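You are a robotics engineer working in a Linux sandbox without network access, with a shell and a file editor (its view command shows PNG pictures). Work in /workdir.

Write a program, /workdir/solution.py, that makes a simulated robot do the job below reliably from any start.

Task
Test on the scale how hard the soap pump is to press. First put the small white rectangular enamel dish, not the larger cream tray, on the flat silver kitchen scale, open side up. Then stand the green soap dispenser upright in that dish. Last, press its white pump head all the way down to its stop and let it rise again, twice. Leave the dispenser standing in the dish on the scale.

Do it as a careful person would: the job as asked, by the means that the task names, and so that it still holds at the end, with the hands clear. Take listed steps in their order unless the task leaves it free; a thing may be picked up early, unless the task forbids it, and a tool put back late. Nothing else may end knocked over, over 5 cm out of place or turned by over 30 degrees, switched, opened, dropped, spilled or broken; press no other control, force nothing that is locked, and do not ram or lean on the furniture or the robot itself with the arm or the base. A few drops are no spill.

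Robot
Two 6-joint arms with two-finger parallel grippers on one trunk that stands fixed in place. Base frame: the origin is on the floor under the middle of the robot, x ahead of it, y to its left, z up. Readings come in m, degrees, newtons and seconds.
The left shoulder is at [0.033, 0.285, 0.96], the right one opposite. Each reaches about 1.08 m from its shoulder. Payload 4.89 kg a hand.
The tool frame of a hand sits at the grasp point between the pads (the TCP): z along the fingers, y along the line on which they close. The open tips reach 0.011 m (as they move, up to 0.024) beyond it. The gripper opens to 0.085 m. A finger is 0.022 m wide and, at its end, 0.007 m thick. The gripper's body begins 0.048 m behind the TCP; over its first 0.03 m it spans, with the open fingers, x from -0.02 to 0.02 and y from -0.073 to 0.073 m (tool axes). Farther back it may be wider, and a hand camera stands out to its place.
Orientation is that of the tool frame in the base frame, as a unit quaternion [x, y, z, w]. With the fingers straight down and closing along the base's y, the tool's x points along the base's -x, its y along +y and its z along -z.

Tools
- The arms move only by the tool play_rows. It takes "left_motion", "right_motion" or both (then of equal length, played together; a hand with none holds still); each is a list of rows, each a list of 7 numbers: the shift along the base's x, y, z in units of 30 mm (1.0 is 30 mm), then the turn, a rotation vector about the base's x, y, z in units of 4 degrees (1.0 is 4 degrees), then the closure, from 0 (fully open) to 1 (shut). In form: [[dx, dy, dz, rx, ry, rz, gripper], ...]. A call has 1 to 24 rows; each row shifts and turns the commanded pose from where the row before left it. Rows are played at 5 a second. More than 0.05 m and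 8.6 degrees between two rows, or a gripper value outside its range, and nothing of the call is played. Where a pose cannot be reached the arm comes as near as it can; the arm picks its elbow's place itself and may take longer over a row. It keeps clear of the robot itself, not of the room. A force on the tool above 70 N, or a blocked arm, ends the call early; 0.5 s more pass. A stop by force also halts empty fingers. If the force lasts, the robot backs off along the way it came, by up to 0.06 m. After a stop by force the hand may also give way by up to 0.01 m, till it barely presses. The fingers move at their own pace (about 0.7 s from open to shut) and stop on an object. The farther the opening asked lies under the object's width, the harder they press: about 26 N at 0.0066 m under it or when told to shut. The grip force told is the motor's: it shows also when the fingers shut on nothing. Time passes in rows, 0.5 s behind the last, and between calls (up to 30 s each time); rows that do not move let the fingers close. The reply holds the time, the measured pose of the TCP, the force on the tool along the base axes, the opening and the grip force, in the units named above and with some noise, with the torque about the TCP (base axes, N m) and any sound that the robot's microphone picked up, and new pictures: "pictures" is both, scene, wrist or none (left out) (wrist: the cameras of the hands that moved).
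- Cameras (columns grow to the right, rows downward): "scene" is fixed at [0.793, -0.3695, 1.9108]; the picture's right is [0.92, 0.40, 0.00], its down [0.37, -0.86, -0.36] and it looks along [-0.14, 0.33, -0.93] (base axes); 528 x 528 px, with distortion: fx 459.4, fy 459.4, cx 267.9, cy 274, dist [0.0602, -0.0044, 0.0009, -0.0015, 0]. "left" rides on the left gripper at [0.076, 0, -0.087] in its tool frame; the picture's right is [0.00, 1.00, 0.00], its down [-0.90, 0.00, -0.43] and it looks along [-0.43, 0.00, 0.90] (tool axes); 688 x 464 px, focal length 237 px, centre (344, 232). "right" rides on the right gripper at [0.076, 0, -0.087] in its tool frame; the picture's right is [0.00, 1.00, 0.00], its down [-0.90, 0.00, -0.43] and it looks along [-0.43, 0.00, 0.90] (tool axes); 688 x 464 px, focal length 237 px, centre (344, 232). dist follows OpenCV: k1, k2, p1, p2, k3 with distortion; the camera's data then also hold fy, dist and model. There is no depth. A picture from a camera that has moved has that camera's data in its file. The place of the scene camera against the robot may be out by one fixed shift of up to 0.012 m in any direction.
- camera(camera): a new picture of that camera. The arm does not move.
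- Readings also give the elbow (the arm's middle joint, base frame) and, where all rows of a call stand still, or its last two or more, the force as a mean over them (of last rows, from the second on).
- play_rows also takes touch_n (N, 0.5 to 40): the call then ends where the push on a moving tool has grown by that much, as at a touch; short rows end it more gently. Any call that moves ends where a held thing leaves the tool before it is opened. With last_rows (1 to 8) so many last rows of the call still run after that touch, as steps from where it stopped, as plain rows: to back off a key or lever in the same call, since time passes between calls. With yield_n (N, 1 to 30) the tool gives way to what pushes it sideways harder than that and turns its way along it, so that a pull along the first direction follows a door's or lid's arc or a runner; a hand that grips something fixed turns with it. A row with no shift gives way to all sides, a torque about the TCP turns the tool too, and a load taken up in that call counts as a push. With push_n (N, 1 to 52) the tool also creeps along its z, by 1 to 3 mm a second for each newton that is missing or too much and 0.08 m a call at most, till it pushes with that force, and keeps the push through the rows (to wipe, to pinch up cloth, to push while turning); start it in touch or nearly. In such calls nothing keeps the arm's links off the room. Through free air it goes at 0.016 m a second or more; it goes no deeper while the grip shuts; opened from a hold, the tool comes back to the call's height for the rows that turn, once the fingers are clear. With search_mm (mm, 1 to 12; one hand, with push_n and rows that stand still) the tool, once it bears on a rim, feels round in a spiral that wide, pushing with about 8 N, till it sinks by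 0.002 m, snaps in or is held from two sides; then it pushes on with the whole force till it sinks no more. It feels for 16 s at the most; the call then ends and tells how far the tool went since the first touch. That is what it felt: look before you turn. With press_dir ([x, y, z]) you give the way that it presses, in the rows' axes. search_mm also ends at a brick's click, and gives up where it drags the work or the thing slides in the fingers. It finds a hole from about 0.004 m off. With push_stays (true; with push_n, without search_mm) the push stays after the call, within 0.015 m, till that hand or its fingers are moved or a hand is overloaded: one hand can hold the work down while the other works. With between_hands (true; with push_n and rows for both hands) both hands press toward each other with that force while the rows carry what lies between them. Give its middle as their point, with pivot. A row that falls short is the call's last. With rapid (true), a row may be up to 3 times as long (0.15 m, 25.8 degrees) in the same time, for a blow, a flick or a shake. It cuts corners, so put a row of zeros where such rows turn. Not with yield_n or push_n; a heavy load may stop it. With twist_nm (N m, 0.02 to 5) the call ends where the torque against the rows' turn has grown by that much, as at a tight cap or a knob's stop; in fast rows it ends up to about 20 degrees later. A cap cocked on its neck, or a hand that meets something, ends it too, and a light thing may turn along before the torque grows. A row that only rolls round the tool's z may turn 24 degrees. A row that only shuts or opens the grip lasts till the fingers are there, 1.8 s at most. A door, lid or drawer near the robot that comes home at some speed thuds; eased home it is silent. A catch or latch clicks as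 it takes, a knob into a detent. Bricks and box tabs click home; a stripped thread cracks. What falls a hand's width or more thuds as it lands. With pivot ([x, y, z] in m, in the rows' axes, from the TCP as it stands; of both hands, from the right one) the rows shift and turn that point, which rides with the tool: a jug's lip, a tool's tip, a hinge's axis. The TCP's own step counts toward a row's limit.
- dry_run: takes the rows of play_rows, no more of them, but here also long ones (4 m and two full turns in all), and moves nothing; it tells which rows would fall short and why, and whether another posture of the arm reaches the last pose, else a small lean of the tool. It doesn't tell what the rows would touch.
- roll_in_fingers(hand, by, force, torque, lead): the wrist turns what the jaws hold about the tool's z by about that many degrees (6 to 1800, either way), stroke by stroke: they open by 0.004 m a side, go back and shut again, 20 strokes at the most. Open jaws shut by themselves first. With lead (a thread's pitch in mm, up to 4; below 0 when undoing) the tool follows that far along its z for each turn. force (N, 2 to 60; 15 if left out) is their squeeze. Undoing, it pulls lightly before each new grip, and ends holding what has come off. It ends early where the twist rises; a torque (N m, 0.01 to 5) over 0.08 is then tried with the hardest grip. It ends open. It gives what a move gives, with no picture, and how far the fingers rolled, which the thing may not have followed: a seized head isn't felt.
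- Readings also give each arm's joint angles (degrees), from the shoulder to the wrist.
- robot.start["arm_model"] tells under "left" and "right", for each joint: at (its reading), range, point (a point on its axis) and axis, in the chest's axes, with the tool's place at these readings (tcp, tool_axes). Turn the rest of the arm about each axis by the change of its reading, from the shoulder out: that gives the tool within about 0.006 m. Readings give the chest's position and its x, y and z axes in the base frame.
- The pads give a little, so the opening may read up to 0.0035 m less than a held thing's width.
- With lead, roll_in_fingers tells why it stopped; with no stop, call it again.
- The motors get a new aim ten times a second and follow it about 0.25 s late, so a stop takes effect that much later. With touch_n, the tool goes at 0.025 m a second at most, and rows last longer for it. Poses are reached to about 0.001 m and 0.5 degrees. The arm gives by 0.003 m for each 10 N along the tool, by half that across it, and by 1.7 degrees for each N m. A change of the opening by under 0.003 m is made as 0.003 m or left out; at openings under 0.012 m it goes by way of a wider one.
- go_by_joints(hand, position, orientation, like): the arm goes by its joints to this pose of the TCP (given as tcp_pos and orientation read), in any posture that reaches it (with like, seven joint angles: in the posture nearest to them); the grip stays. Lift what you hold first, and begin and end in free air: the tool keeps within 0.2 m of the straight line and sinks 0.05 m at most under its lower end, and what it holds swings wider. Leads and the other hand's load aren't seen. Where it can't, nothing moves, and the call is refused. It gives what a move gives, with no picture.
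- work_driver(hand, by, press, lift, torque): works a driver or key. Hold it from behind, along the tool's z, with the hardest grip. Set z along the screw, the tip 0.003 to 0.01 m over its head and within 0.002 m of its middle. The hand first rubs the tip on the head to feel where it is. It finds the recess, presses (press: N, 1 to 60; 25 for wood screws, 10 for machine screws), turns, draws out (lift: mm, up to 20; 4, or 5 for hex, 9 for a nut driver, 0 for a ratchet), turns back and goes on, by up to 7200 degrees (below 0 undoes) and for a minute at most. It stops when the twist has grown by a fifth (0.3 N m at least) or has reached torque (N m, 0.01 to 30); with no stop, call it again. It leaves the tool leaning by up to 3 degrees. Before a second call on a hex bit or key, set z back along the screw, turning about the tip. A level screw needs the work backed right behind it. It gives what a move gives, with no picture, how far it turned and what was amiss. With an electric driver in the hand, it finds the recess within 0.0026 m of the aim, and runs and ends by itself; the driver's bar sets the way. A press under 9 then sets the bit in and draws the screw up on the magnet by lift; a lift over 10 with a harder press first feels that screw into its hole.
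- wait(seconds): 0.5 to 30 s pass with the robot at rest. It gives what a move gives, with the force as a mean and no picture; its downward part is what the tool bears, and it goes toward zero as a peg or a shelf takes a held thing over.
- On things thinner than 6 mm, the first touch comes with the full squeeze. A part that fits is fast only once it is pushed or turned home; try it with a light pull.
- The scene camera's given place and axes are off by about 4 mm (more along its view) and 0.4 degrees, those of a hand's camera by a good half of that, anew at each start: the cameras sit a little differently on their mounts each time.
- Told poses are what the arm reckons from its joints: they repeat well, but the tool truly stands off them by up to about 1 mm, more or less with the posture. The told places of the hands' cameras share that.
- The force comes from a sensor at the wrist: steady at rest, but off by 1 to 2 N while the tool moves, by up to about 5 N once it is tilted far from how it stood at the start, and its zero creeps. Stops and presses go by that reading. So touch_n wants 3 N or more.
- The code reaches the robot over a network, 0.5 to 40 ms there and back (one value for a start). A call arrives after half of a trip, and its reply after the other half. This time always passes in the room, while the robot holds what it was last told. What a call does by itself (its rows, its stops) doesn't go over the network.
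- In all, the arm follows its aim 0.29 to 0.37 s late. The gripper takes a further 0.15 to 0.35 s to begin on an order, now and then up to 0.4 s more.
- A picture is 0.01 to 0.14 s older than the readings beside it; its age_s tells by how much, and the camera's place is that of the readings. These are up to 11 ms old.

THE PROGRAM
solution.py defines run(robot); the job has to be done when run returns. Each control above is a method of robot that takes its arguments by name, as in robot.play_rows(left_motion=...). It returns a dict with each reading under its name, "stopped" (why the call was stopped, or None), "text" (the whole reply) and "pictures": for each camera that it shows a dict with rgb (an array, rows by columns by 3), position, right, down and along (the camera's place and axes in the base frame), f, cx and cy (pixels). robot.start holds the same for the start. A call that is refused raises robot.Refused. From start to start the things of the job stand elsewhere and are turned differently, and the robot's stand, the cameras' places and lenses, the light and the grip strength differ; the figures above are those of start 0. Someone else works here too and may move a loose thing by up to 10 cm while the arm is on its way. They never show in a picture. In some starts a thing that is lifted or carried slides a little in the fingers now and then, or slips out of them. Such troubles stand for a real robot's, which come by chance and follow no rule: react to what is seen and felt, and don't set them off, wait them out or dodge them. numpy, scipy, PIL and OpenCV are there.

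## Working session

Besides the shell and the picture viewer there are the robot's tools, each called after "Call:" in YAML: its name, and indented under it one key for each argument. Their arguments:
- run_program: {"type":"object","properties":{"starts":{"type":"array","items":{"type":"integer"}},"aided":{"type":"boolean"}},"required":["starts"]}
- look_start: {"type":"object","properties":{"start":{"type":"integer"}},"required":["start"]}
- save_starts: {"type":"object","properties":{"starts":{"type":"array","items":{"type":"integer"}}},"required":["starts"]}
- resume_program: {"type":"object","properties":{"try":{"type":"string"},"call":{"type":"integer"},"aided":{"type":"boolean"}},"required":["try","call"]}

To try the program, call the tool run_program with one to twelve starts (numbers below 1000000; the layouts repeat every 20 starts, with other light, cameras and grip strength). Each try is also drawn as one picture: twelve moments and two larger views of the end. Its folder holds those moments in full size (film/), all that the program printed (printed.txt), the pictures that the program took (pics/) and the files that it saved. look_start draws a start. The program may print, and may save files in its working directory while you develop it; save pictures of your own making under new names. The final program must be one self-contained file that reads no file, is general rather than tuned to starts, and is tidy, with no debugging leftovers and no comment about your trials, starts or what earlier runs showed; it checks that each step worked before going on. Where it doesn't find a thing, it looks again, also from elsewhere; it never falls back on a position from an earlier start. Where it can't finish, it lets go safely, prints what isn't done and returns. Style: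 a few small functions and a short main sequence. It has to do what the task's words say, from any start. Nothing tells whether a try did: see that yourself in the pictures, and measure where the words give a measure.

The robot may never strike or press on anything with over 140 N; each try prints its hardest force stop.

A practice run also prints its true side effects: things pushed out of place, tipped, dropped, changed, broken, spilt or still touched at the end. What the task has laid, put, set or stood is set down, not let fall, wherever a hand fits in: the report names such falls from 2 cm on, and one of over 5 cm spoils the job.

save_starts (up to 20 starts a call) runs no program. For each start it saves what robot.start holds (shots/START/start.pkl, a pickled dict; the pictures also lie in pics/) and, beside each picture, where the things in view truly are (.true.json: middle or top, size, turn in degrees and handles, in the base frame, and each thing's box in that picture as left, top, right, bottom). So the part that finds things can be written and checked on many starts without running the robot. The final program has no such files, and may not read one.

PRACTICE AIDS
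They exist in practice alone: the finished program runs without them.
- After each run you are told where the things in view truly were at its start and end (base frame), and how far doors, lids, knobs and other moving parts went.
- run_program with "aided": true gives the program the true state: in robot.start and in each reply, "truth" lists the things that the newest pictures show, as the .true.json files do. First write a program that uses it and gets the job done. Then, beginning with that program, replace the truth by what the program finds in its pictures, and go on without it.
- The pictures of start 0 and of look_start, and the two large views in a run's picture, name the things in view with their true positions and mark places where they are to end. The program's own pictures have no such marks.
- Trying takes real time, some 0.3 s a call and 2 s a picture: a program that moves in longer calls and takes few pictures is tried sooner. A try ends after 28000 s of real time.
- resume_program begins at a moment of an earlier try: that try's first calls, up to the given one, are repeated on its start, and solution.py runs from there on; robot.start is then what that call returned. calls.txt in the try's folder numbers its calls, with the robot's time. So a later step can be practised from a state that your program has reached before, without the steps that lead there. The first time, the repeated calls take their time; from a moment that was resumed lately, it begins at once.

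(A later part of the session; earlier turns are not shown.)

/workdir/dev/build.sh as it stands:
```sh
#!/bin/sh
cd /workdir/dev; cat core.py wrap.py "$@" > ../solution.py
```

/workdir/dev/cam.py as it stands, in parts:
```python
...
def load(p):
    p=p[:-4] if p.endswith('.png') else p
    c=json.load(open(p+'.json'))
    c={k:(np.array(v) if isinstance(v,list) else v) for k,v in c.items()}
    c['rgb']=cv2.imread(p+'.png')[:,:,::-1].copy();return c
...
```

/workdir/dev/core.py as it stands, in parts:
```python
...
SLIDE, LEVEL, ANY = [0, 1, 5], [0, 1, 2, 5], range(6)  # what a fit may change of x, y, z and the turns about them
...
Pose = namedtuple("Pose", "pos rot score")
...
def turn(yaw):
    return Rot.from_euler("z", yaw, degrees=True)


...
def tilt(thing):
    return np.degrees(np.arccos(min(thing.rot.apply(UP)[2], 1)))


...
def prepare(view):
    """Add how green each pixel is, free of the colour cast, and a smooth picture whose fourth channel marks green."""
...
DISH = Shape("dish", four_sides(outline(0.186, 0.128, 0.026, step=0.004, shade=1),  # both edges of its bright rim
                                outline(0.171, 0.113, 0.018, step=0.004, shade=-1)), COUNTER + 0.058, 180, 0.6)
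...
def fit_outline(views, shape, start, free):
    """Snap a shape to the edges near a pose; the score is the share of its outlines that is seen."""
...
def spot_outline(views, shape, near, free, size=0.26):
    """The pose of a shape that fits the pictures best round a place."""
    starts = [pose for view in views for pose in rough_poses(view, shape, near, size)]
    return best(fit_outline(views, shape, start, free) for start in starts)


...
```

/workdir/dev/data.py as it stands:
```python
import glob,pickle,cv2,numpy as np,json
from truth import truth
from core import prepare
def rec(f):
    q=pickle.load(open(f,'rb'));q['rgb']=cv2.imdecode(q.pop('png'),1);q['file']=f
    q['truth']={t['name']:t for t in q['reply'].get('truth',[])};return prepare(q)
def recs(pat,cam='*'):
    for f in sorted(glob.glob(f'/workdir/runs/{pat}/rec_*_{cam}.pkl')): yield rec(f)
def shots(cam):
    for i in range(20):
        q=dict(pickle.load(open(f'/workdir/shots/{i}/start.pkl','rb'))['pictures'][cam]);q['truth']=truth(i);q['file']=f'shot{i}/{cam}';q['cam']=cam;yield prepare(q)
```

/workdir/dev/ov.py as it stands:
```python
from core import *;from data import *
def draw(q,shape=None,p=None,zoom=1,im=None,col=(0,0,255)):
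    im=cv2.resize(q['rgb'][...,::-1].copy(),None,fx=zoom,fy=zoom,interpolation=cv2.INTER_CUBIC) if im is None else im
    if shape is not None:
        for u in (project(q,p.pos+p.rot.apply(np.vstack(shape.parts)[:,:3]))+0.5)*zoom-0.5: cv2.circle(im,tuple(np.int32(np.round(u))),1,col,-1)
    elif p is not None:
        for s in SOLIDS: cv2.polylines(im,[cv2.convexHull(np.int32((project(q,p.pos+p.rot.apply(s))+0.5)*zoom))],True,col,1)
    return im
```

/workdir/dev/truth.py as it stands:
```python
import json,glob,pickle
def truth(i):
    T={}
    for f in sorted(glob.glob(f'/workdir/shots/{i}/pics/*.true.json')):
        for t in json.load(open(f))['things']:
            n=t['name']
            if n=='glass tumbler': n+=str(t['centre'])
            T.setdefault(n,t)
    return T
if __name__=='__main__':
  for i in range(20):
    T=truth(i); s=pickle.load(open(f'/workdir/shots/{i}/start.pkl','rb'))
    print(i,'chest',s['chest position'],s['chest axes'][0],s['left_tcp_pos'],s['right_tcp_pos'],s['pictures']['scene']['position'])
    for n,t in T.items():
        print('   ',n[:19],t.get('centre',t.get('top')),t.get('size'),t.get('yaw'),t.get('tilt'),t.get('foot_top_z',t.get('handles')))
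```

Call:
run_program:
  starts: [100,101,102,103,104,105,106,107,108,109]

```text
start 100: the program ran to its end; ended at 237 s after 119 calls; force stops 0; side effects: none; picture: runs/019_start100/film.png
truly, at the start (base frame, m): white enamel dish middle [0.77, -0.343, 0.883], turned -91.0 degrees; kitchen scale pan top [0.698, 0.08, 0.868], turned -90.0 degrees; soap dispenser middle [0.868, 0.283, 0.918], turned -57.0 degrees; soap dispenser pump middle [0.863, 0.291, 1.008], slid to -0.0 (shut 0.0, open 0.013); kitchen scale tare button middle [0.594, 0.025, 0.869], slid to -0.0 (shut 0.0, open 0.002); kitchen scale middle [0.68, 0.08, 0.859], turned -90.0 degrees
truly, at the end (base frame, m): white enamel dish middle [0.701, 0.078, 0.891], turned -89.0 degrees; kitchen scale pan top [0.698, 0.08, 0.868], turned -90.0 degrees; soap dispenser middle [0.703, 0.08, 0.94], turned -3.0 degrees; soap dispenser pump middle [0.693, 0.081, 1.03], slid to -0.0 (shut 0.0, open 0.013); glass tumbler middle [0.602, -0.354, 0.901], turned -90.0 degrees; glass tumbler middle [0.596, -0.268, 0.901], turned -90.0 degrees
truly, parts that move: soap dispenser pump slides from 0 (shut) to 13 (open) mm: -0 at the start, -0 to 13 on the way, -0 at the end; kitchen scale tare button slides from 0 (shut) to 2 (open) mm: -0 at the start, -0 to -0 on the way, -0 at the end; top linen unit drawer slides from 0 (shut) to 495 (open) mm: 0 at the start, 0 to 0 on the way, 0 at the end; blue spray trigger turns from 0 (shut) to 20 (open) degrees: -0 at the start, -0 to -0 on the way, -0 at the end; tap spout turns from 0 (shut) to -55 (open) degrees: 0 at the start, 0 to 0 on the way, 0 at the end; tap lever turns from 0 (shut) to 50 (open) degrees: 0 at the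 start, 0 to 0 on the way, 0 at the end; water heat dial turns from 0 (shut) to 120 (open) degrees: 0 at the start, 0 to 0 on the way, 0 at the end; rinse water key slides from 0 (shut) to 3 (open) mm: -0 at the start, -0 to -0 on the way, -0 at the end
Setback in standing the dispenser in the dish: the dispenser slid in the fingers.
Done. The pump reached its stop at no more than 16 N.

start 101: the program ran to its end; ended at 193 s after 95 calls; force stops 0; side effects: none; picture: runs/019_start101/film.png
truly, at the start (base frame, m): white enamel dish middle [0.77, -0.293, 0.883], turned -91.0 degrees; kitchen scale pan top [0.698, 0.13, 0.868], turned -90.0 degrees; soap dispenser middle [0.762, 0.279, 0.918], turned 136.0 degrees; soap dispenser pump middle [0.769, 0.272, 1.008], slid to -0.0 (shut 0.0, open 0.013); glass tumbler middle [0.596, -0.218, 0.901], turned -90.0 degrees; glass tumbler middle [0.603, -0.304, 0.901], turned -90.0 degrees; kitchen scale tare button middle [0.594, 0.075, 0.869], slid to -0.0 (shut 0.0, open 0.002); tall white cup middle [0.736, -0.115, 0.909], turned -90.0 degrees; kitchen scale middle [0.68, 0.13, 0.859], turned -90.0 degrees
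truly, at the end (base frame, m): white enamel dish middle [0.7, 0.128, 0.891], turned -89.0 degrees; kitchen scale pan top [0.698, 0.13, 0.868], turned -90.0 degrees; soap dispenser middle [0.695, 0.126, 0.94], turned 173.0 degrees; soap dispenser pump middle [0.704, 0.125, 1.03], slid to -0.0 (shut 0.0, open 0.013); glass tumbler middle [0.603, -0.304, 0.901], turned -90.0 degrees; glass tumbler middle [0.596, -0.218, 0.901], turned -90.0 degrees
truly, parts that move: soap dispenser pump slides from 0 (shut) to 13 (open) mm: -0 at the start, -0 to 13 on the way, -0 at the end; kitchen scale tare button slides from 0 (shut) to 2 (open) mm: -0 at the start, -0 to -0 on the way, -0 at the end; top linen unit drawer slides from 0 (shut) to 495 (open) mm: 0 at the start, 0 to 0 on the way, 0 at the end; blue spray trigger turns from 0 (shut) to 20 (open) degrees: -0 at the start, -0 to -0 on the way, -0 at the end; pure water key slides from 0 (shut) to 3 (open) mm: -0 at the start, -0 to -0 on the way, -0 at the end; warm water key slides from 0 (shut) to 3 (open) mm: -0 at the start, -0 to -0 on the way, -0 at the end; tap spout turns from 0 (shut) to -55 (open) degrees: 0 at the start, 0 to 0 on the way, 0 at the end; tap lever turns from 0 (shut) to 50 (open) degrees: 0 at the start, 0 to 0 on the way, 0 at the end
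Done. The pump reached its stop at no more than 16 N.

start 102: the program ran to its end; ended at 187 s after 94 calls; force stops 0; side effects: none; picture: runs/019_start102/film.png
truly, at the start (base frame, m): white enamel dish middle [0.77, -0.293, 0.883], turned -91.0 degrees; kitchen scale pan top [0.698, 0.13, 0.868], turned -90.0 degrees; soap dispenser middle [0.617, 0.364, 0.918], turned 56.0 degrees; soap dispenser pump middle [0.612, 0.356, 1.008], slid to -0.0 (shut 0.0, open 0.013); glass tumbler middle [0.596, -0.218, 0.901], turned -90.0 degrees; glass tumbler middle [0.602, -0.304, 0.901], turned -90.0 degrees; kitchen scale tare button middle [0.594, 0.075, 0.869], slid to -0.0 (shut 0.0, open 0.002)
truly, at the end (base frame, m): white enamel dish middle [0.701, 0.125, 0.891], turned -89.0 degrees; kitchen scale pan top [0.698, 0.13, 0.868], turned -90.0 degrees; soap dispenser middle [0.699, 0.125, 0.94], turned 10.0 degrees; soap dispenser pump middle [0.69, 0.123, 1.03], slid to -0.0 (shut 0.0, open 0.013); glass tumbler middle [0.602, -0.304, 0.901], turned -90.0 degrees; glass tumbler middle [0.596, -0.218, 0.901], turned -90.0 degrees
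truly, parts that move: soap dispenser pump slides from 0 (shut) to 13 (open) mm: -0 at the start, -0 to 13 on the way, -0 at the end; kitchen scale tare button slides from 0 (shut) to 2 (open) mm: -0 at the start, -0 to -0 on the way, -0 at the end; top linen unit drawer slides from 0 (shut) to 495 (open) mm: 0 at the start, 0 to 0 on the way, 0 at the end; blue spray trigger turns from 0 (shut) to 20 (open) degrees: -0 at the start, -0 to -0 on the way, -0 at the end; tap spout turns from 0 (shut) to -55 (open) degrees: 0 at the start, 0 to 0 on the way, 0 at the end; tap lever turns from 0 (shut) to 50 (open) degrees: 0 at the start, 0 to 0 on the way, 0 at the end; water heat dial turns from 0 (shut) to 120 (open) degrees: 0 at the start, 0 to 0 on the way, 0 at the end; rinse water key slides from 0 (shut) to 3 (open) mm: -0 at the start, -0 to -0 on the way, -0 at the end
Done. The pump reached its stop at no more than 16 N.

start 103: the program ran to its end; ended at 197 s after 97 calls; force stops 0; side effects: none; picture: runs/019_start103/film.png
truly, at the start (base frame, m): white enamel dish middle [0.72, -0.293, 0.883], turned -91.0 degrees; kitchen scale pan top [0.648, 0.13, 0.868], turned -90.0 degrees; soap dispenser middle [0.688, 0.396, 0.918], turned -57.0 degrees; soap dispenser pump middle [0.683, 0.404, 1.008], slid to -0.0 (shut 0.0, open 0.013); glass tumbler middle [0.546, -0.218, 0.901], turned -90.0 degrees; glass tumbler middle [0.553, -0.304, 0.901], turned -90.0 degrees; tall white cup middle [0.686, -0.115, 0.909], turned -90.0 degrees; kitchen scale tare button middle [0.544, 0.075, 0.869], slid to -0.0 (shut 0.0, open 0.002); wire draining rack middle [0.673, -0.27, 0.853], turned -90.0 degrees
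truly, at the end (base frame, m): white enamel dish middle [0.648, 0.127, 0.891], turned -91.0 degrees; kitchen scale pan top [0.648, 0.13, 0.868], turned -90.0 degrees; soap dispenser middle [0.65, 0.125, 0.94], turned -5.0 degrees; soap dispenser pump middle [0.64, 0.126, 1.03], slid to -0.0 (shut 0.0, open 0.013); glass tumbler middle [0.553, -0.304, 0.901], turned -90.0 degrees; glass tumbler middle [0.546, -0.218, 0.901], turned -90.0 degrees; tap spout middle [0.81, -0.526, 1.194], turned to 0.0 degrees (shut 0.0, open -55.0)
truly, parts that move: soap dispenser pump slides from 0 (shut) to 13 (open) mm: -0 at the start, -0 to 13 on the way, -0 at the end; kitchen scale tare button slides from 0 (shut) to 2 (open) mm: -0 at the start, -0 to -0 on the way, -0 at the end; tap spout turns from 0 (shut) to -55 (open) degrees: 0 at the start, 0 to 0 on the way, 0 at the end; top linen unit drawer slides from 0 (shut) to 495 (open) mm: 0 at the start, 0 to 0 on the way, 0 at the end; water heat dial turns from 0 (shut) to 120 (open) degrees: 0 at the start, 0 to 0 on the way, 0 at the end; blue spray trigger turns from 0 (shut) to 20 (open) degrees: -0 at the start, -0 to -0 on the way, -0 at the end; green spray trigger turns from 0 (shut) to 20 (open) degrees: -0 at the start, -0 to -0 on the way, -0 at the end; tap lever turns from 0 (shut) to 50 (open) degrees: 0 at the start, 0 to 0 on the way, 0 at the end
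Done. The pump reached its stop at no more than 20 N.

start 104: the program ran to its end; ended at 189 s after 94 calls; force stops 0; side effects: none; picture: runs/019_start104/film.png
truly, at the start (base frame, m): white enamel dish middle [0.77, -0.343, 0.883], turned -91.0 degrees; kitchen scale pan top [0.698, 0.08, 0.868], turned -90.0 degrees; soap dispenser middle [0.794, 0.23, 0.918], turned -114.0 degrees; soap dispenser pump middle [0.798, 0.239, 1.008], slid to -0.0 (shut 0.0, open 0.013); glass tumbler middle [0.596, -0.268, 0.901], turned -90.0 degrees; glass tumbler middle [0.602, -0.354, 0.901], turned -90.0 degrees
truly, at the end (base frame, m): white enamel dish middle [0.701, 0.079, 0.891], turned -90.0 degrees; kitchen scale pan top [0.698, 0.08, 0.868], turned -90.0 degrees; soap dispenser middle [0.697, 0.08, 0.94], turned -179.0 degrees; soap dispenser pump middle [0.707, 0.08, 1.03], slid to -0.0 (shut 0.0, open 0.013); glass tumbler middle [0.602, -0.354, 0.901], turned -90.0 degrees; glass tumbler middle [0.596, -0.268, 0.901], turned -90.0 degrees
truly, parts that move: soap dispenser pump slides from 0 (shut) to 13 (open) mm: -0 at the start, -0 to 13 on the way, -0 at the end; kitchen scale tare button slides from 0 (shut) to 2 (open) mm: -0 at the start, -0 to -0 on the way, -0 at the end; top linen unit drawer slides from 0 (shut) to 495 (open) mm: 0 at the start, 0 to 0 on the way, 0 at the end; tap spout turns from 0 (shut) to -55 (open) degrees: 0 at the start, 0 to 0 on the way, 0 at the end; blue spray trigger turns from 0 (shut) to 20 (open) degrees: -0 at the start, -0 to -0 on the way, -0 at the end; green spray trigger turns from 0 (shut) to 20 (open) degrees: -0 at the start, -0 to -0 on the way, -0 at the end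; tap lever turns from 0 (shut) to 50 (open) degrees: 0 at the start, 0 to 0 on the way, 0 at the end; water heat dial turns from 0 (shut) to 120 (open) degrees: 0 at the start, 0 to 0 on the way, 0 at the end
Done. The pump reached its stop at no more than 16 N.

start 105: the program ran to its end; ended at 463 s after 287 calls; force stops 0; side effects: none; picture: runs/019_start105/film.png
truly, at the start (base frame, m): white enamel dish middle [0.77, -0.393, 0.883], turned -91.0 degrees; kitchen scale pan top [0.698, 0.03, 0.868], turned -90.0 degrees; soap dispenser middle [0.703, 0.289, 0.918], turned 67.0 degrees; soap dispenser pump middle [0.699, 0.28, 1.008], slid to -0.0 (shut 0.0, open 0.013); glass tumbler middle [0.596, -0.318, 0.901], turned -90.0 degrees; glass tumbler middle [0.603, -0.404, 0.901], turned -90.0 degrees; kitchen scale tare button middle [0.594, -0.025, 0.869], slid to -0.0 (shut 0.0, open 0.002); tall white cup middle [0.736, -0.215, 0.909], turned -90.0 degrees
truly, at the end (base frame, m): white enamel dish middle [0.77, -0.393, 0.883], turned -91.0 degrees; kitchen scale pan top [0.698, 0.03, 0.868], turned -90.0 degrees; soap dispenser middle [0.703, 0.289, 0.918], turned 67.0 degrees; soap dispenser pump middle [0.699, 0.28, 1.008], slid to -0.0 (shut 0.0, open 0.013); glass tumbler middle [0.603, -0.404, 0.901], turned -90.0 degrees; glass tumbler middle [0.596, -0.318, 0.901], turned -90.0 degrees
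truly, parts that move: soap dispenser pump slides from 0 (shut) to 13 (open) mm: -0 at the start, -0 to -0 on the way, -0 at the end; kitchen scale tare button slides from 0 (shut) to 2 (open) mm: -0 at the start, -0 to -0 on the way, -0 at the end; top linen unit drawer slides from 0 (shut) to 495 (open) mm: 0 at the start, 0 to 0 on the way, 0 at the end; tap spout turns from 0 (shut) to -55 (open) degrees: 0 at the start, 0 to 0 on the way, 0 at the end; blue spray trigger turns from 0 (shut) to 20 (open) degrees: -0 at the start, -0 to -0 on the way, -0 at the end; tap lever turns from 0 (shut) to 50 (open) degrees: 0 at the start, 0 to 0 on the way, 0 at the end; water heat dial turns from 0 (shut) to 120 (open) degrees: 0 at the start, 0 to 0 on the way, 0 at the end; rinse water key slides from 0 (shut) to 3 (open) mm: -0 at the start, -0 to -0 on the way, -0 at the end
Setback in putting the dish on the scale: the dish has moved.
Setback in putting the dish on the scale: the dish was not found.
Setback in putting the dish on the scale: the dish has moved.
Setback in putting the dish on the scale: the dish was not found.
Setback in putting the dish on the scale: the dish has moved.
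Setback in putting the dish on the scale: the dish has moved.
Setback in putting the dish on the scale: the dish has moved.
Setback in putting the dish on the scale: the dish was not found.
Not done: putting the dish on the scale, and all that follows it.

start 106: the program ran to its end; ended at 552 s after 272 calls; force stops 0; side effects: none; picture: runs/019_start106/film.png
truly, at the start (base frame, m): white enamel dish middle [0.77, -0.343, 0.883], turned -91.0 degrees; kitchen scale pan top [0.698, 0.08, 0.868], turned -90.0 degrees; soap dispenser middle [0.584, 0.326, 0.918], turned -56.0 degrees; soap dispenser pump middle [0.579, 0.334, 1.008], slid to -0.0 (shut 0.0, open 0.013); kitchen scale tare button middle [0.594, 0.025, 0.869], slid to -0.0 (shut 0.0, open 0.002); kitchen scale middle [0.68, 0.08, 0.859], turned -90.0 degrees
truly, at the end (base frame, m): white enamel dish middle [0.698, 0.078, 0.891], turned -90.0 degrees; kitchen scale pan top [0.698, 0.08, 0.868], turned -90.0 degrees; soap dispenser middle [0.695, 0.08, 0.94], turned 6.0 degrees; soap dispenser pump middle [0.685, 0.079, 1.03], slid to -0.0 (shut 0.0, open 0.013); glass tumbler middle [0.603, -0.354, 0.901], turned -90.0 degrees; glass tumbler middle [0.596, -0.268, 0.901], turned -90.0 degrees
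truly, parts that move: soap dispenser pump slides from 0 (shut) to 13 (open) mm: -0 at the start, -0 to 13 on the way, -0 at the end; kitchen scale tare button slides from 0 (shut) to 2 (open) mm: -0 at the start, -0 to -0 on the way, -0 at the end; top linen unit drawer slides from 0 (shut) to 495 (open) mm: 0 at the start, 0 to 0 on the way, 0 at the end; blue spray trigger turns from 0 (shut) to 20 (open) degrees: -0 at the start, -0 to -0 on the way, -0 at the end; tap spout turns from 0 (shut) to -55 (open) degrees: 0 at the start, 0 to 0 on the way, 0 at the end; tap lever turns from 0 (shut) to 50 (open) degrees: 0 at the start, 0 to 0 on the way, 0 at the end; water heat dial turns from 0 (shut) to 120 (open) degrees: 0 at the start, 0 to 0 on the way, 0 at the end; rinse water key slides from 0 (shut) to 3 (open) mm: -0 at the start, -0 to -0 on the way, -0 at the end
Setback in standing the dispenser in the dish: the dispenser slipped out of the fingers.
Setback in standing the dispenser in the dish: the dispenser had fallen over and was stood up again.
Setback in standing the dispenser in the dish: the left hand did not get through.
Setback in standing the dispenser in the dish: the dispenser slipped out of the fingers.
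Setback in standing the dispenser in the dish: the dispenser slipped out of the fingers.
Setback in standing the dispenser in the dish: the dispenser had fallen over and was stood up again.
Done. The pump reached its stop at no more than 16 N.

start 107: the program ran to its end; ended at 195 s after 96 calls; force stops 0; side effects: none; picture: runs/019_start107/film.png
truly, at the start (base frame, m): white enamel dish middle [0.82, -0.293, 0.883], turned -91.0 degrees; kitchen scale pan top [0.748, 0.13, 0.868], turned -90.0 degrees; soap dispenser middle [0.891, 0.337, 0.918], turned -72.0 degrees; soap dispenser pump middle [0.888, 0.346, 1.008], slid to -0.0 (shut 0.0, open 0.013); glass tumbler middle [0.646, -0.218, 0.901], turned -90.0 degrees; glass tumbler middle [0.652, -0.304, 0.901], turned -90.0 degrees; kitchen scale tare button middle [0.644, 0.075, 0.869], slid to -0.0 (shut 0.0, open 0.002)
truly, at the end (base frame, m): white enamel dish middle [0.75, 0.129, 0.891], turned -70.0 degrees; kitchen scale pan top [0.748, 0.13, 0.868], turned -90.0 degrees; soap dispenser middle [0.748, 0.129, 0.94], turned 17.0 degrees; soap dispenser pump middle [0.738, 0.126, 1.03], slid to -0.0 (shut 0.0, open 0.013); glass tumbler middle [0.652, -0.304, 0.901], turned -90.0 degrees; glass tumbler middle [0.646, -0.218, 0.901], turned -90.0 degrees
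truly, parts that move: soap dispenser pump slides from 0 (shut) to 13 (open) mm: -0 at the start, -0 to 13 on the way, -0 at the end; kitchen scale tare button slides from 0 (shut) to 2 (open) mm: -0 at the start, -0 to -0 on the way, -0 at the end; top linen unit drawer slides from 0 (shut) to 495 (open) mm: 0 at the start, 0 to 0 on the way, 0 at the end; tap spout turns from 0 (shut) to -55 (open) degrees: 0 at the start, 0 to 0 on the way, 0 at the end; water heat dial turns from 0 (shut) to 120 (open) degrees: 0 at the start, 0 to 0 on the way, 0 at the end; blue spray trigger turns from 0 (shut) to 20 (open) degrees: -0 at the start, -0 to -0 on the way, -0 at the end; tap lever turns from 0 (shut) to 50 (open) degrees: 0 at the start, 0 to 0 on the way, 0 at the end; green spray trigger turns from 0 (shut) to 20 (open) degrees: -0 at the start, -0 to -0 on the way, -0 at the end
Done. The pump reached its stop at no more than 16 N.

start 108: the program ran to its end; ended at 194 s after 95 calls; force stops 0; side effects: none; picture: runs/019_start108/film.png
truly, at the start (base frame, m): white enamel dish middle [0.72, -0.393, 0.883], turned -91.0 degrees; kitchen scale pan top [0.648, 0.03, 0.868], turned -90.0 degrees; soap dispenser middle [0.842, 0.21, 0.918], turned -122.0 degrees; soap dispenser pump middle [0.847, 0.218, 1.008], slid to -0.0 (shut 0.0, open 0.013); kitchen scale tare button middle [0.544, -0.025, 0.869], slid to -0.0 (shut 0.0, open 0.002); kitchen scale middle [0.63, 0.03, 0.859], turned -90.0 degrees; glass tumbler middle [0.546, -0.318, 0.901], turned -90.0 degrees
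truly, at the end (base frame, m): white enamel dish middle [0.649, 0.026, 0.891], turned -90.0 degrees; kitchen scale pan top [0.648, 0.03, 0.868], turned -90.0 degrees; soap dispenser middle [0.646, 0.025, 0.94], turned -177.0 degrees; soap dispenser pump middle [0.656, 0.025, 1.03], slid to -0.0 (shut 0.0, open 0.013); glass tumbler middle [0.553, -0.404, 0.901], turned -90.0 degrees; glass tumbler middle [0.546, -0.318, 0.901], turned -90.0 degrees
truly, parts that move: soap dispenser pump slides from 0 (shut) to 13 (open) mm: -0 at the start, -0 to 13 on the way, -0 at the end; kitchen scale tare button slides from 0 (shut) to 2 (open) mm: -0 at the start, -0 to -0 on the way, -0 at the end; top linen unit drawer slides from 0 (shut) to 495 (open) mm: 0 at the start, 0 to 0 on the way, 0 at the end; tap spout turns from 0 (shut) to -55 (open) degrees: 0 at the start, 0 to 0 on the way, 0 at the end; water heat dial turns from 0 (shut) to 120 (open) degrees: 0 at the start, 0 to 0 on the way, 0 at the end; blue spray trigger turns from 0 (shut) to 20 (open) degrees: -0 at the start, -0 to -0 on the way, -0 at the end; tap lever turns from 0 (shut) to 50 (open) degrees: 0 at the start, 0 to 0 on the way, 0 at the end; green spray trigger turns from 0 (shut) to 20 (open) degrees: -0 at the start, -0 to -0 on the way, -0 at the end
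Done. The pump reached its stop at no more than 16 N.

start 109: the program ran to its end; ended at 194 s after 95 calls; force stops 0; side effects: none; picture: runs/019_start109/film.png
truly, at the start (base frame, m): white enamel dish middle [0.77, -0.343, 0.883], turned -91.0 degrees; kitchen scale pan top [0.698, 0.08, 0.868], turned -90.0 degrees; soap dispenser middle [0.77, 0.28, 0.918], turned -158.0 degrees; soap dispenser pump middle [0.779, 0.283, 1.008], slid to -0.0 (shut 0.0, open 0.013); glass tumbler middle [0.596, -0.268, 0.901], turned -90.0 degrees; kitchen scale tare button middle [0.594, 0.025, 0.869], slid to -0.0 (shut 0.0, open 0.002); glass tumbler middle [0.602, -0.354, 0.901], turned -90.0 degrees; kitchen scale middle [0.68, 0.08, 0.859], turned -90.0 degrees
truly, at the end (base frame, m): white enamel dish middle [0.699, 0.077, 0.891], turned -90.0 degrees; kitchen scale pan top [0.698, 0.08, 0.868], turned -90.0 degrees; soap dispenser middle [0.701, 0.075, 0.94], turned 178.0 degrees; soap dispenser pump middle [0.711, 0.074, 1.03], slid to -0.0 (shut 0.0, open 0.013); glass tumbler middle [0.602, -0.354, 0.901], turned -90.0 degrees; glass tumbler middle [0.596, -0.268, 0.901], turned -90.0 degrees
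truly, parts that move: soap dispenser pump slides from 0 (shut) to 13 (open) mm: -0 at the start, -0 to 13 on the way, -0 at the end; kitchen scale tare button slides from 0 (shut) to 2 (open) mm: -0 at the start, -0 to -0 on the way, -0 at the end; top linen unit drawer slides from 0 (shut) to 495 (open) mm: 0 at the start, 0 to 0 on the way, 0 at the end; tap spout turns from 0 (shut) to -55 (open) degrees: 0 at the start, 0 to 0 on the way, 0 at the end; water heat dial turns from 0 (shut) to 120 (open) degrees: 0 at the start, 0 to 0 on the way, 0 at the end; blue spray trigger turns from 0 (shut) to 20 (open) degrees: -0 at the start, -0 to -0 on the way, -0 at the end; green spray trigger turns from 0 (shut) to 20 (open) degrees: -0 at the start, -0 to -0 on the way, -0 at the end; tap lever turns from 0 (shut) to 50 (open) degrees: 0 at the start, 0 to 0 on the way, 0 at the end
Done. The pump reached its stop at no more than 16 N.
```

```bash
cd /workdir/runs; ls 019_start105/pics | head -30; cat 019_start105/pics/$(ls 019_start105/pics | grep right.json | sed -n 3p); head -c 1500 019_start105/calls.txt
```

```text
000_left.json
000_left.png
000_right.json
000_right.png
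000_scene.json
000_scene.png
004_scene.json
004_scene.png
007_right.json
007_right.png
009_right.json
009_right.png
012_scene.json
012_scene.png
014_right.json
014_right.png
017_right.json
017_right.png
019_right.json
019_right.png
022_right.json
022_right.png
024_right.json
024_right.png
027_right.json
027_right.png
029_right.json
029_right.png
032_right.json
032_right.png
{"position": [0.5553, 0.0779, 1.1553], "right": [0.0041, 1.0, 0.0005], "down": [0.7605, -0.0035, 0.6493], "along": [0.6493, -0.0023, -0.7605], "f": 237.2, "cx": 344.0, "cy": 232.0, "age_s": 0.026}1 2.7 s play_rows
2 5.2 s play_rows
3 5.2 s camera
4 10.2 s play_rows
5 10.3 s camera
6 12.0 s play_rows
7 12.1 s camera
8 17.7 s play_rows
9 18.6 s camera
10 22.5 s play_rows
11 22.5 s camera
12 24.5 s play_rows
13 24.5 s camera
14 28.6 s play_rows
15 28.7 s camera
16 30.4 s play_rows
17 30.4 s camera
18 34.5 s play_rows
19 34.5 s camera
20 36.5 s play_rows
21 36.5 s camera
22 39.7 s play_rows
23 39.8 s camera
24 41.7 s play_rows
25 41.7 s camera
26 44.4 s play_rows
27 44.4 s camera
28 46.2 s play_rows
29 46.2 s camera
30 49.8 s play_rows
31 54.1 s play_rows
32 54.1 s camera
33 56.9 s play_rows
34 60.2 s play_rows
35 63.9 s play_rows
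36 64.0 s camera
37 65.9 s play_rows
38 65.9 s camera
39 71.3 s play_rows
40 72.3 s camera
41 76.1 s play_rows
42 76.1 s camera
43 77.8 s play_rows
44 77.9 s camera
45 81.9 s play_rows
46 81.9 s camera
47 83.9 s play_rows
48 83.9 s camera
49 88.0 s play_rows
50 88.0 s camera
51 89.8 s play_rows
52 89.8 s camera
53 93.0 s play_rows
54 93.1 s camera
55 94.8 s play_rows
56 94.8 s camera
57 97.5 s play_rows
58 97.6 s camera
59 99.3 s play_rows
60 99.3 s camera
61 102.0 s play_rows
62 102.0 s camera
63 104.0 s play_rows
64 104.0 s camera
65 108.0 s play_rows
66 108.0 s camera
67 109.9 s play_rows
68 110.0 s camera
69 113.5 s play_rows
70 113.5 s camera
71 115.3 s play_rows
72 115.3 s camera
73 118.9 s play_rows
74 119.0 s camera
75 120.7 s play_rows
76 120.7 s camera
77 124.0 s play_rows
78 124.0 s camera
79 125.8 s play_rows
80 125.8 s camera
81 131
```

View /workdir/runs/019_start105/film.png

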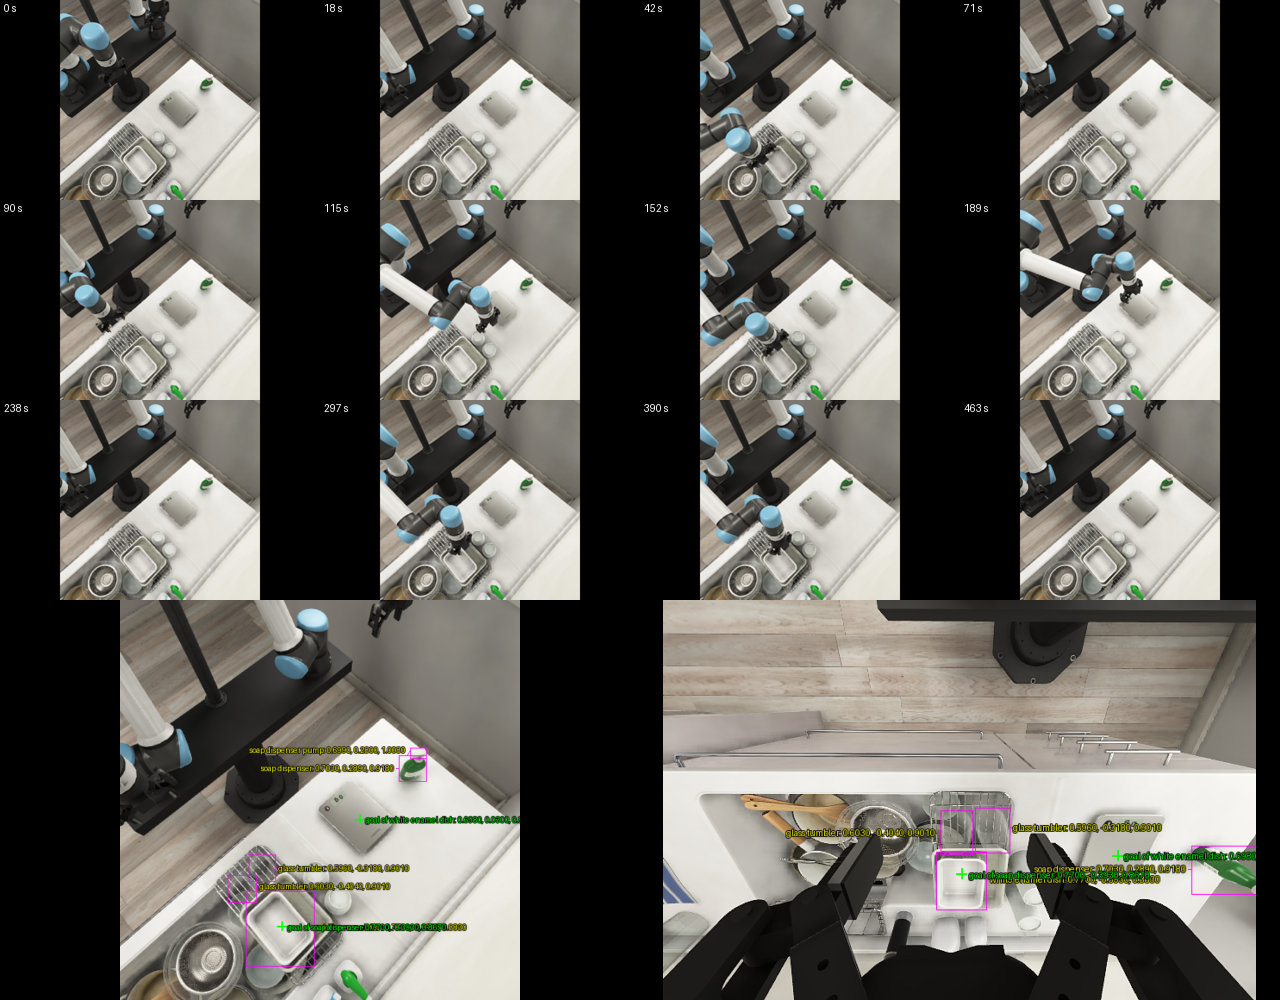

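```bash
cd /workdir/dev; cat >> data.py <<'E'
def pic(run,name):
    q=json.load(open(f'/workdir/runs/{run}/pics/{name}.json'))
    q={k:(np.array(v) if isinstance(v,list) else v) for k,v in q.items()}
    q['rgb']=cv2.imread(f'/workdir/runs/{run}/pics/{name}.png')[...,::-1].copy();q['file']=f'{run}/{name}';return prepare(q)
def pics(run,cam='right'):
    return [pic(run,f.split('/')[-1][:-5]) for f in sorted(glob.glob(f'/workdir/runs/{run}/pics/*_{cam}.json'))]
E
python -c "
from ov import *
R='019_start105'
P=pics(R)[:13]
T=Pose(np.array([0.77,-0.393,0.906]),turn(-1),1)
for q in P: 
    p=fit_outline([q],DISH,T,LEVEL); print(q['file'],q['position'].round(3),p.pos.round(3),round(p.score,2), (q['rgb'].min(2)>250).mean().round(3))
for a,b in zip(P[3:11:2],P[4:11:2]):
    p=spot_outline([a,b],DISH,T.pos,ANY); print(a['file'],p.pos.round(3),round(tilt(p)),round(p.score,2))
ims=[draw(P[i]) for i in (3,4,10,11)]
cv2.imwrite('a.png',np.vstack([np.hstack(ims[:2]),np.hstack(ims[2:])]))
"
```

```text
019_start105/000_right [ 0.359 -0.189  1.328] [ 0.764 -0.395  0.915] 0.19 0.161
019_start105/007_right [ 0.555 -0.002  1.155] [ 0.763 -0.385  0.917] 0.31 0.219
019_start105/009_right [0.555 0.078 1.155] [ 0.612 -0.182  1.038] 0.0 0.348
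019_start105/014_right [ 0.631 -0.41   1.156] [ 0.768 -0.397  0.91 ] 0.67 0.228
019_start105/017_right [ 0.63  -0.33   1.155] [ 0.768 -0.395  0.912] 0.38 0.297
019_start105/019_right [ 0.557 -0.014  1.154] [ 0.765 -0.392  0.912] 0.42 0.04
019_start105/022_right [0.557 0.065 1.155] [ 0.656 -0.245  1.001] 0.0 0.266
019_start105/024_right [ 0.459 -0.259  1.155] [ 0.761 -0.394  0.916] 0.57 0.058
019_start105/027_right [ 0.459 -0.34   1.156] [ 0.765 -0.396  0.911] 0.67 0.051
019_start105/029_right [ 0.626 -0.33   1.155] [ 0.768 -0.396  0.911] 0.55 0.274
019_start105/032_right [ 0.626 -0.41   1.156] [ 0.768 -0.396  0.909] 0.71 0.141
019_start105/034_right [ 0.628 -0.409  1.156] [ 0.768 -0.397  0.91 ] 0.67 0.223
019_start105/036_right [ 0.628 -0.33   1.156] [ 0.768 -0.396  0.91 ] 0.61 0.186
019_start105/014_right [ 0.769 -0.396  0.912] 6 0.58
019_start105/019_right [ 0.767 -0.395  0.91 ] 1 0.27
019_start105/024_right [ 0.766 -0.396  0.91 ] 1 0.6
019_start105/029_right [ 0.768 -0.396  0.91 ] 1 0.64
```

View /workdir/dev/a.png

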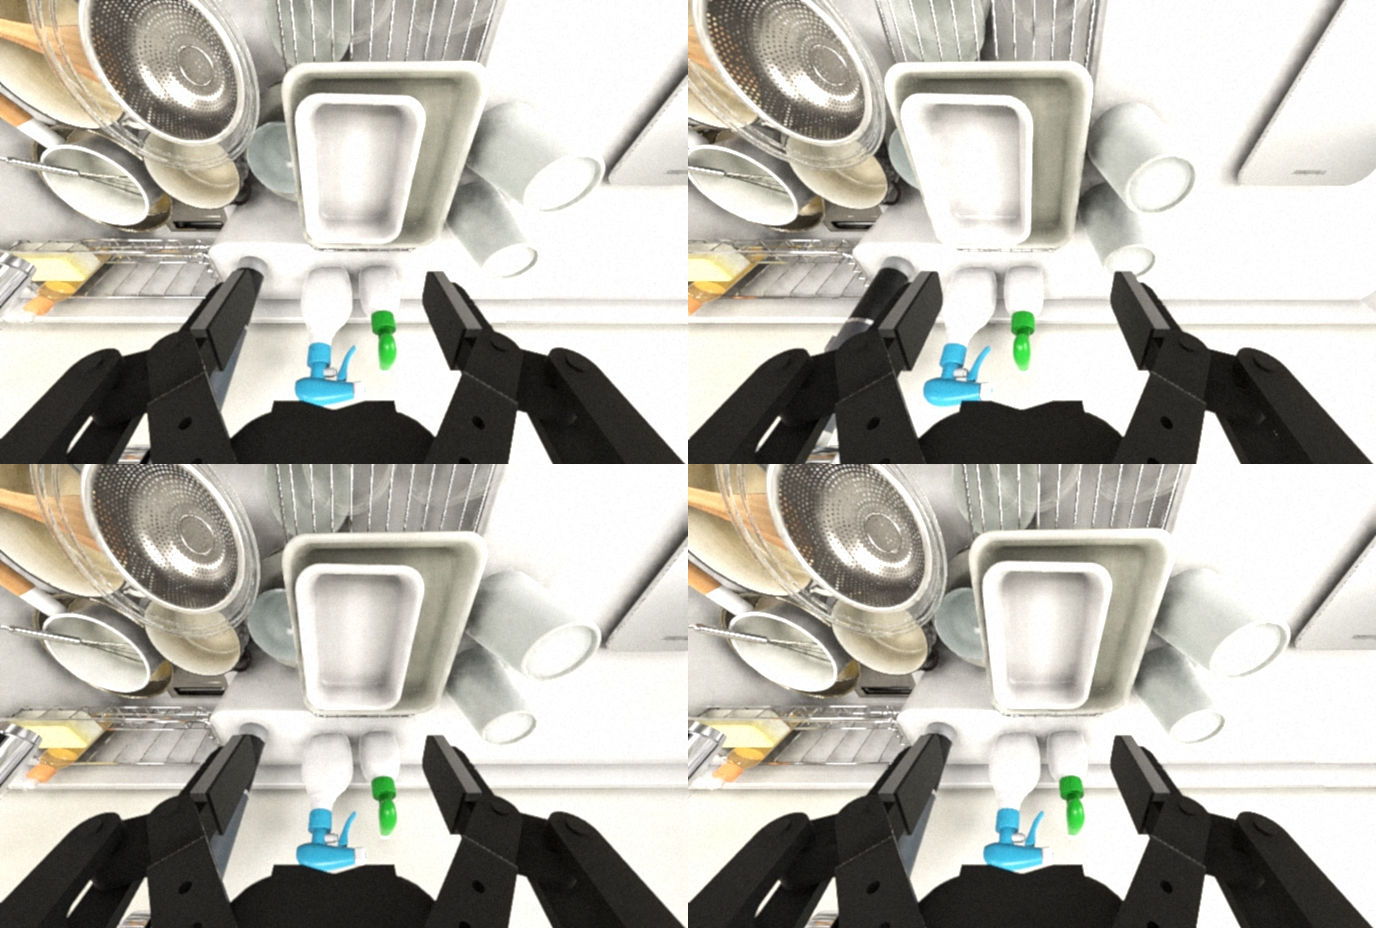

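```bash
cd /workdir/dev; cat > ../solution.py <<'E'
import numpy as np
def run(robot):
    for cam in ('right','left','scene'):
        o=[]
        for k in range(8):
            p=robot.camera(camera=cam)['pictures'][cam]['rgb']
            o.append((int(p.mean()),int(100*(p.min(2)>250).mean())))
            if k==3: robot.wait(seconds=3)
        print(cam,o)
E
```

```text
(no output)
```

Call:
resume_program:
  try: "019_start105"
  call: 12

```text
start 105: the program ran to its end; ended at 36 s after 27 calls; force stops 0; side effects: none; picture: runs/020_start105/film.png
truly, at the start (base frame, m): white enamel dish middle [0.77, -0.393, 0.883], turned -91.0 degrees; kitchen scale pan top [0.698, 0.03, 0.868], turned -90.0 degrees; soap dispenser middle [0.703, 0.289, 0.918], turned 67.0 degrees; soap dispenser pump middle [0.699, 0.28, 1.008], slid to -0.0 (shut 0.0, open 0.013); glass tumbler middle [0.596, -0.318, 0.901], turned -90.0 degrees; glass tumbler middle [0.603, -0.404, 0.901], turned -90.0 degrees; kitchen scale tare button middle [0.594, -0.025, 0.869], slid to -0.0 (shut 0.0, open 0.002); tall white cup middle [0.736, -0.215, 0.909], turned -90.0 degrees
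truly, at the end (base frame, m): white enamel dish middle [0.77, -0.393, 0.883], turned -91.0 degrees; kitchen scale pan top [0.698, 0.03, 0.868], turned -90.0 degrees; soap dispenser middle [0.703, 0.289, 0.918], turned 67.0 degrees; soap dispenser pump middle [0.699, 0.28, 1.008], slid to -0.0 (shut 0.0, open 0.013); tall white cup middle [0.736, -0.215, 0.909], turned -90.0 degrees; glass tumbler middle [0.596, -0.318, 0.901], turned -90.0 degrees; cream enamel tray middle [0.767, -0.368, 0.877], turned -89.0 degrees; glass tumbler middle [0.603, -0.404, 0.901], turned -90.0 degrees; tall white cup middle [0.836, -0.215, 0.909], turned -90.0 degrees; wire draining rack middle [0.723, -0.37, 0.853], turned -90.0 degrees; blue spray trigger middle [0.995, -0.403, 1.015], turned to -0.0 degrees (shut 0.0, open 20.0); water heat dial middle [0.974, -0.533, 1.124], turned to 0.0 degrees (shut 0.0, open 120.0); green-top spray bottle middle [1.015, -0.341, 0.931], turned -178.0 degrees; blue-top spray bottle middle [0.999, -0.431, 0.957], turned -82.0 degrees; tap spout middle [0.86, -0.626, 1.194], turned to 0.0 degrees (shut 0.0, open -55.0); rinse water key middle [0.961, -0.603, 1.003], slid to -0.0 (shut 0.0, open 0.003)
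truly, parts that move: soap dispenser pump slides from 0 (shut) to 13 (open) mm: -0 at the start, -0 to -0 on the way, -0 at the end; kitchen scale tare button slides from 0 (shut) to 2 (open) mm: -0 at the start, -0 to -0 on the way, -0 at the end; top linen unit drawer slides from 0 (shut) to 495 (open) mm: 0 at the start, 0 to 0 on the way, 0 at the end; tap spout turns from 0 (shut) to -55 (open) degrees: 0 at the start, 0 to 0 on the way, 0 at the end; blue spray trigger turns from 0 (shut) to 20 (open) degrees: -0 at the start, -0 to -0 on the way, -0 at the end; water heat dial turns from 0 (shut) to 120 (open) degrees: 0 at the start, 0 to 0 on the way, 0 at the end; rinse water key slides from 0 (shut) to 3 (open) mm: -0 at the start, -0 to -0 on the way, -0 at the end
right [(179, 27), (174, 19), (187, 37), (184, 34), (170, 9), (176, 23), (184, 35), (182, 32)]
left [(121, 0), (137, 4), (134, 1), (133, 1), (138, 4), (122, 0), (127, 0), (133, 0)]
scene [(143, 0), (143, 0), (143, 0), (143, 0), (143, 0), (143, 0), (143, 0), (143, 0)]
```

View /workdir/runs/019_start106/film.png

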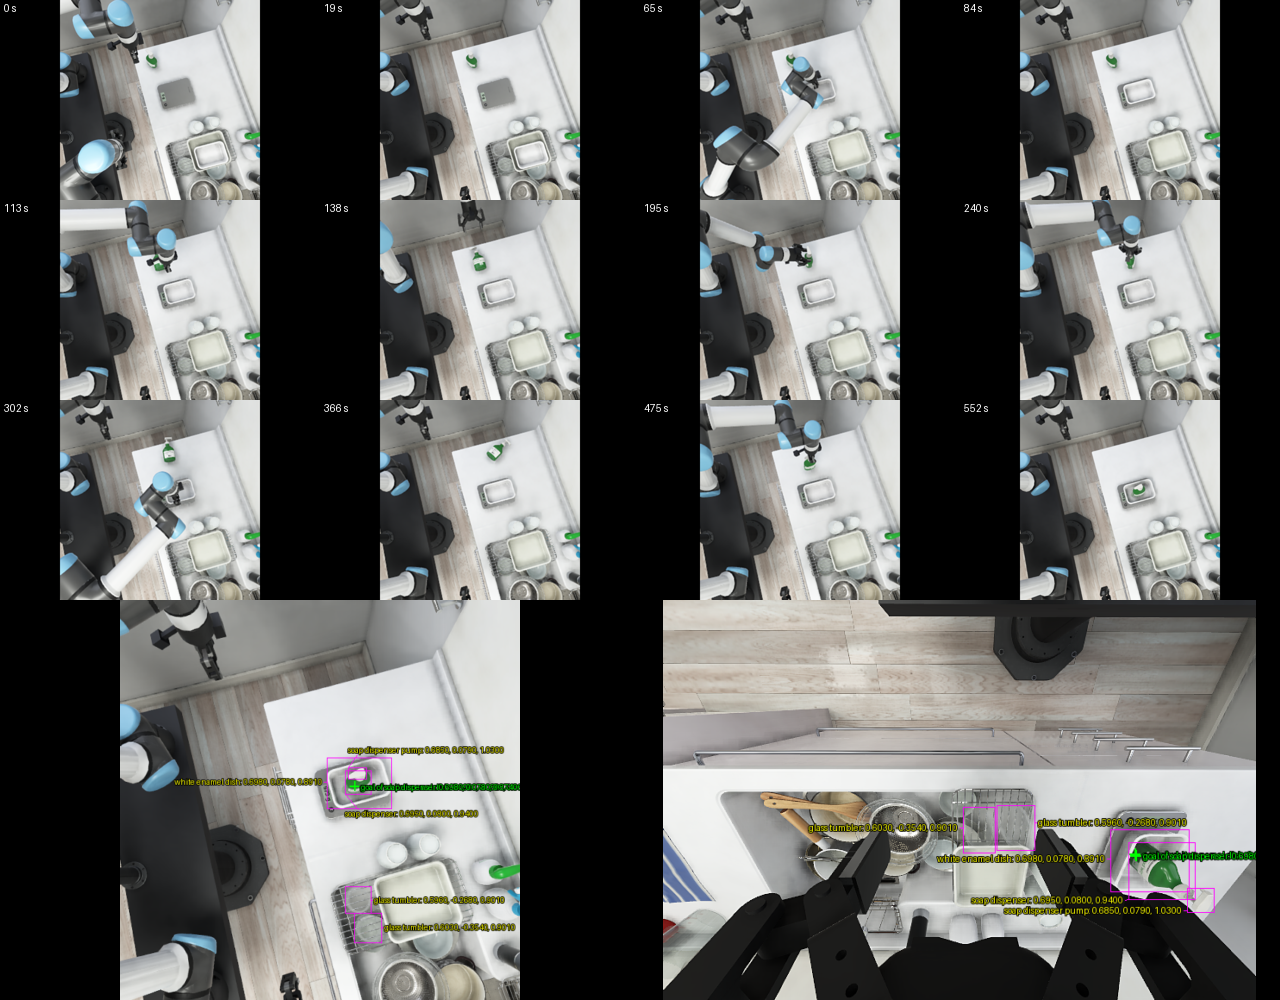

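```bash
cd /workdir/dev; ./build.sh
```

```text
(no output)
```

Call:
run_program:
  starts: [106]
  aided: true

```text
start 106: the program ran to its end; ended at 190 s after 94 calls; force stops 0; side effects: none; picture: runs/021_start106/film.png
truly, at the start (base frame, m): white enamel dish middle [0.77, -0.343, 0.883], turned -91.0 degrees; kitchen scale pan top [0.698, 0.08, 0.868], turned -90.0 degrees; soap dispenser middle [0.584, 0.326, 0.918], turned -56.0 degrees; soap dispenser pump middle [0.579, 0.334, 1.008], slid to -0.0 (shut 0.0, open 0.013); kitchen scale tare button middle [0.594, 0.025, 0.869], slid to -0.0 (shut 0.0, open 0.002); kitchen scale middle [0.68, 0.08, 0.859], turned -90.0 degrees
truly, at the end (base frame, m): white enamel dish middle [0.697, 0.079, 0.891], turned -90.0 degrees; kitchen scale pan top [0.698, 0.08, 0.868], turned -90.0 degrees; soap dispenser middle [0.694, 0.083, 0.94], turned -8.0 degrees; soap dispenser pump middle [0.684, 0.084, 1.03], slid to -0.0 (shut 0.0, open 0.013); glass tumbler middle [0.603, -0.354, 0.901], turned -90.0 degrees; glass tumbler middle [0.596, -0.268, 0.901], turned -90.0 degrees
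truly, parts that move: soap dispenser pump slides from 0 (shut) to 13 (open) mm: -0 at the start, -0 to 13 on the way, -0 at the end; kitchen scale tare button slides from 0 (shut) to 2 (open) mm: -0 at the start, -0 to -0 on the way, -0 at the end; top linen unit drawer slides from 0 (shut) to 495 (open) mm: 0 at the start, 0 to 0 on the way, 0 at the end; blue spray trigger turns from 0 (shut) to 20 (open) degrees: -0 at the start, -0 to -0 on the way, -0 at the end; tap spout turns from 0 (shut) to -55 (open) degrees: 0 at the start, 0 to 0 on the way, 0 at the end; tap lever turns from 0 (shut) to 50 (open) degrees: 0 at the start, 0 to 0 on the way, 0 at the end; water heat dial turns from 0 (shut) to 120 (open) degrees: 0 at the start, 0 to 0 on the way, 0 at the end; rinse water key slides from 0 (shut) to 3 (open) mm: -0 at the start, -0 to -0 on the way, -0 at the end
Done. The pump reached its stop at no more than 16 N.
```

Call:
save_starts:
  starts: [200,201,202,203,204,205,206,207,208,209,210,211,212,213,214,215,216,217,218,219]

```text
shots/200: start.pkl, pics/000_scene.true.json, pics/000_right.true.json, pics/000_left.true.json
shots/201: start.pkl, pics/000_scene.true.json, pics/000_right.true.json, pics/000_left.true.json
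shots/202: start.pkl, pics/000_scene.true.json, pics/000_right.true.json, pics/000_left.true.json
shots/203: start.pkl, pics/000_scene.true.json, pics/000_right.true.json, pics/000_left.true.json
shots/204: start.pkl, pics/000_scene.true.json, pics/000_right.true.json, pics/000_left.true.json
shots/205: start.pkl, pics/000_scene.true.json, pics/000_right.true.json, pics/000_left.true.json
shots/206: start.pkl, pics/000_scene.true.json, pics/000_right.true.json, pics/000_left.true.json
shots/207: start.pkl, pics/000_scene.true.json, pics/000_right.true.json, pics/000_left.true.json
shots/208: start.pkl, pics/000_scene.true.json, pics/000_right.true.json, pics/000_left.true.json
shots/209: start.pkl, pics/000_scene.true.json, pics/000_right.true.json, pics/000_left.true.json
shots/210: start.pkl, pics/000_scene.true.json, pics/000_right.true.json, pics/000_left.true.json
shots/211: start.pkl, pics/000_scene.true.json, pics/000_right.true.json, pics/000_left.true.json
shots/212: start.pkl, pics/000_scene.true.json, pics/000_right.true.json, pics/000_left.true.json
shots/213: start.pkl, pics/000_scene.true.json, pics/000_right.true.json, pics/000_left.true.json
shots/214: start.pkl, pics/000_scene.true.json, pics/000_right.true.json, pics/000_left.true.json
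shots/215: start.pkl, pics/000_scene.true.json, pics/000_right.true.json, pics/000_left.true.json
shots/216: start.pkl, pics/000_scene.true.json, pics/000_right.true.json, pics/000_left.true.json
shots/217: start.pkl, pics/000_scene.true.json, pics/000_right.true.json, pics/000_left.true.json
shots/218: start.pkl, pics/000_scene.true.json, pics/000_right.true.json, pics/000_left.true.json
shots/219: start.pkl, pics/000_scene.true.json, pics/000_right.true.json, pics/000_left.true.json
```

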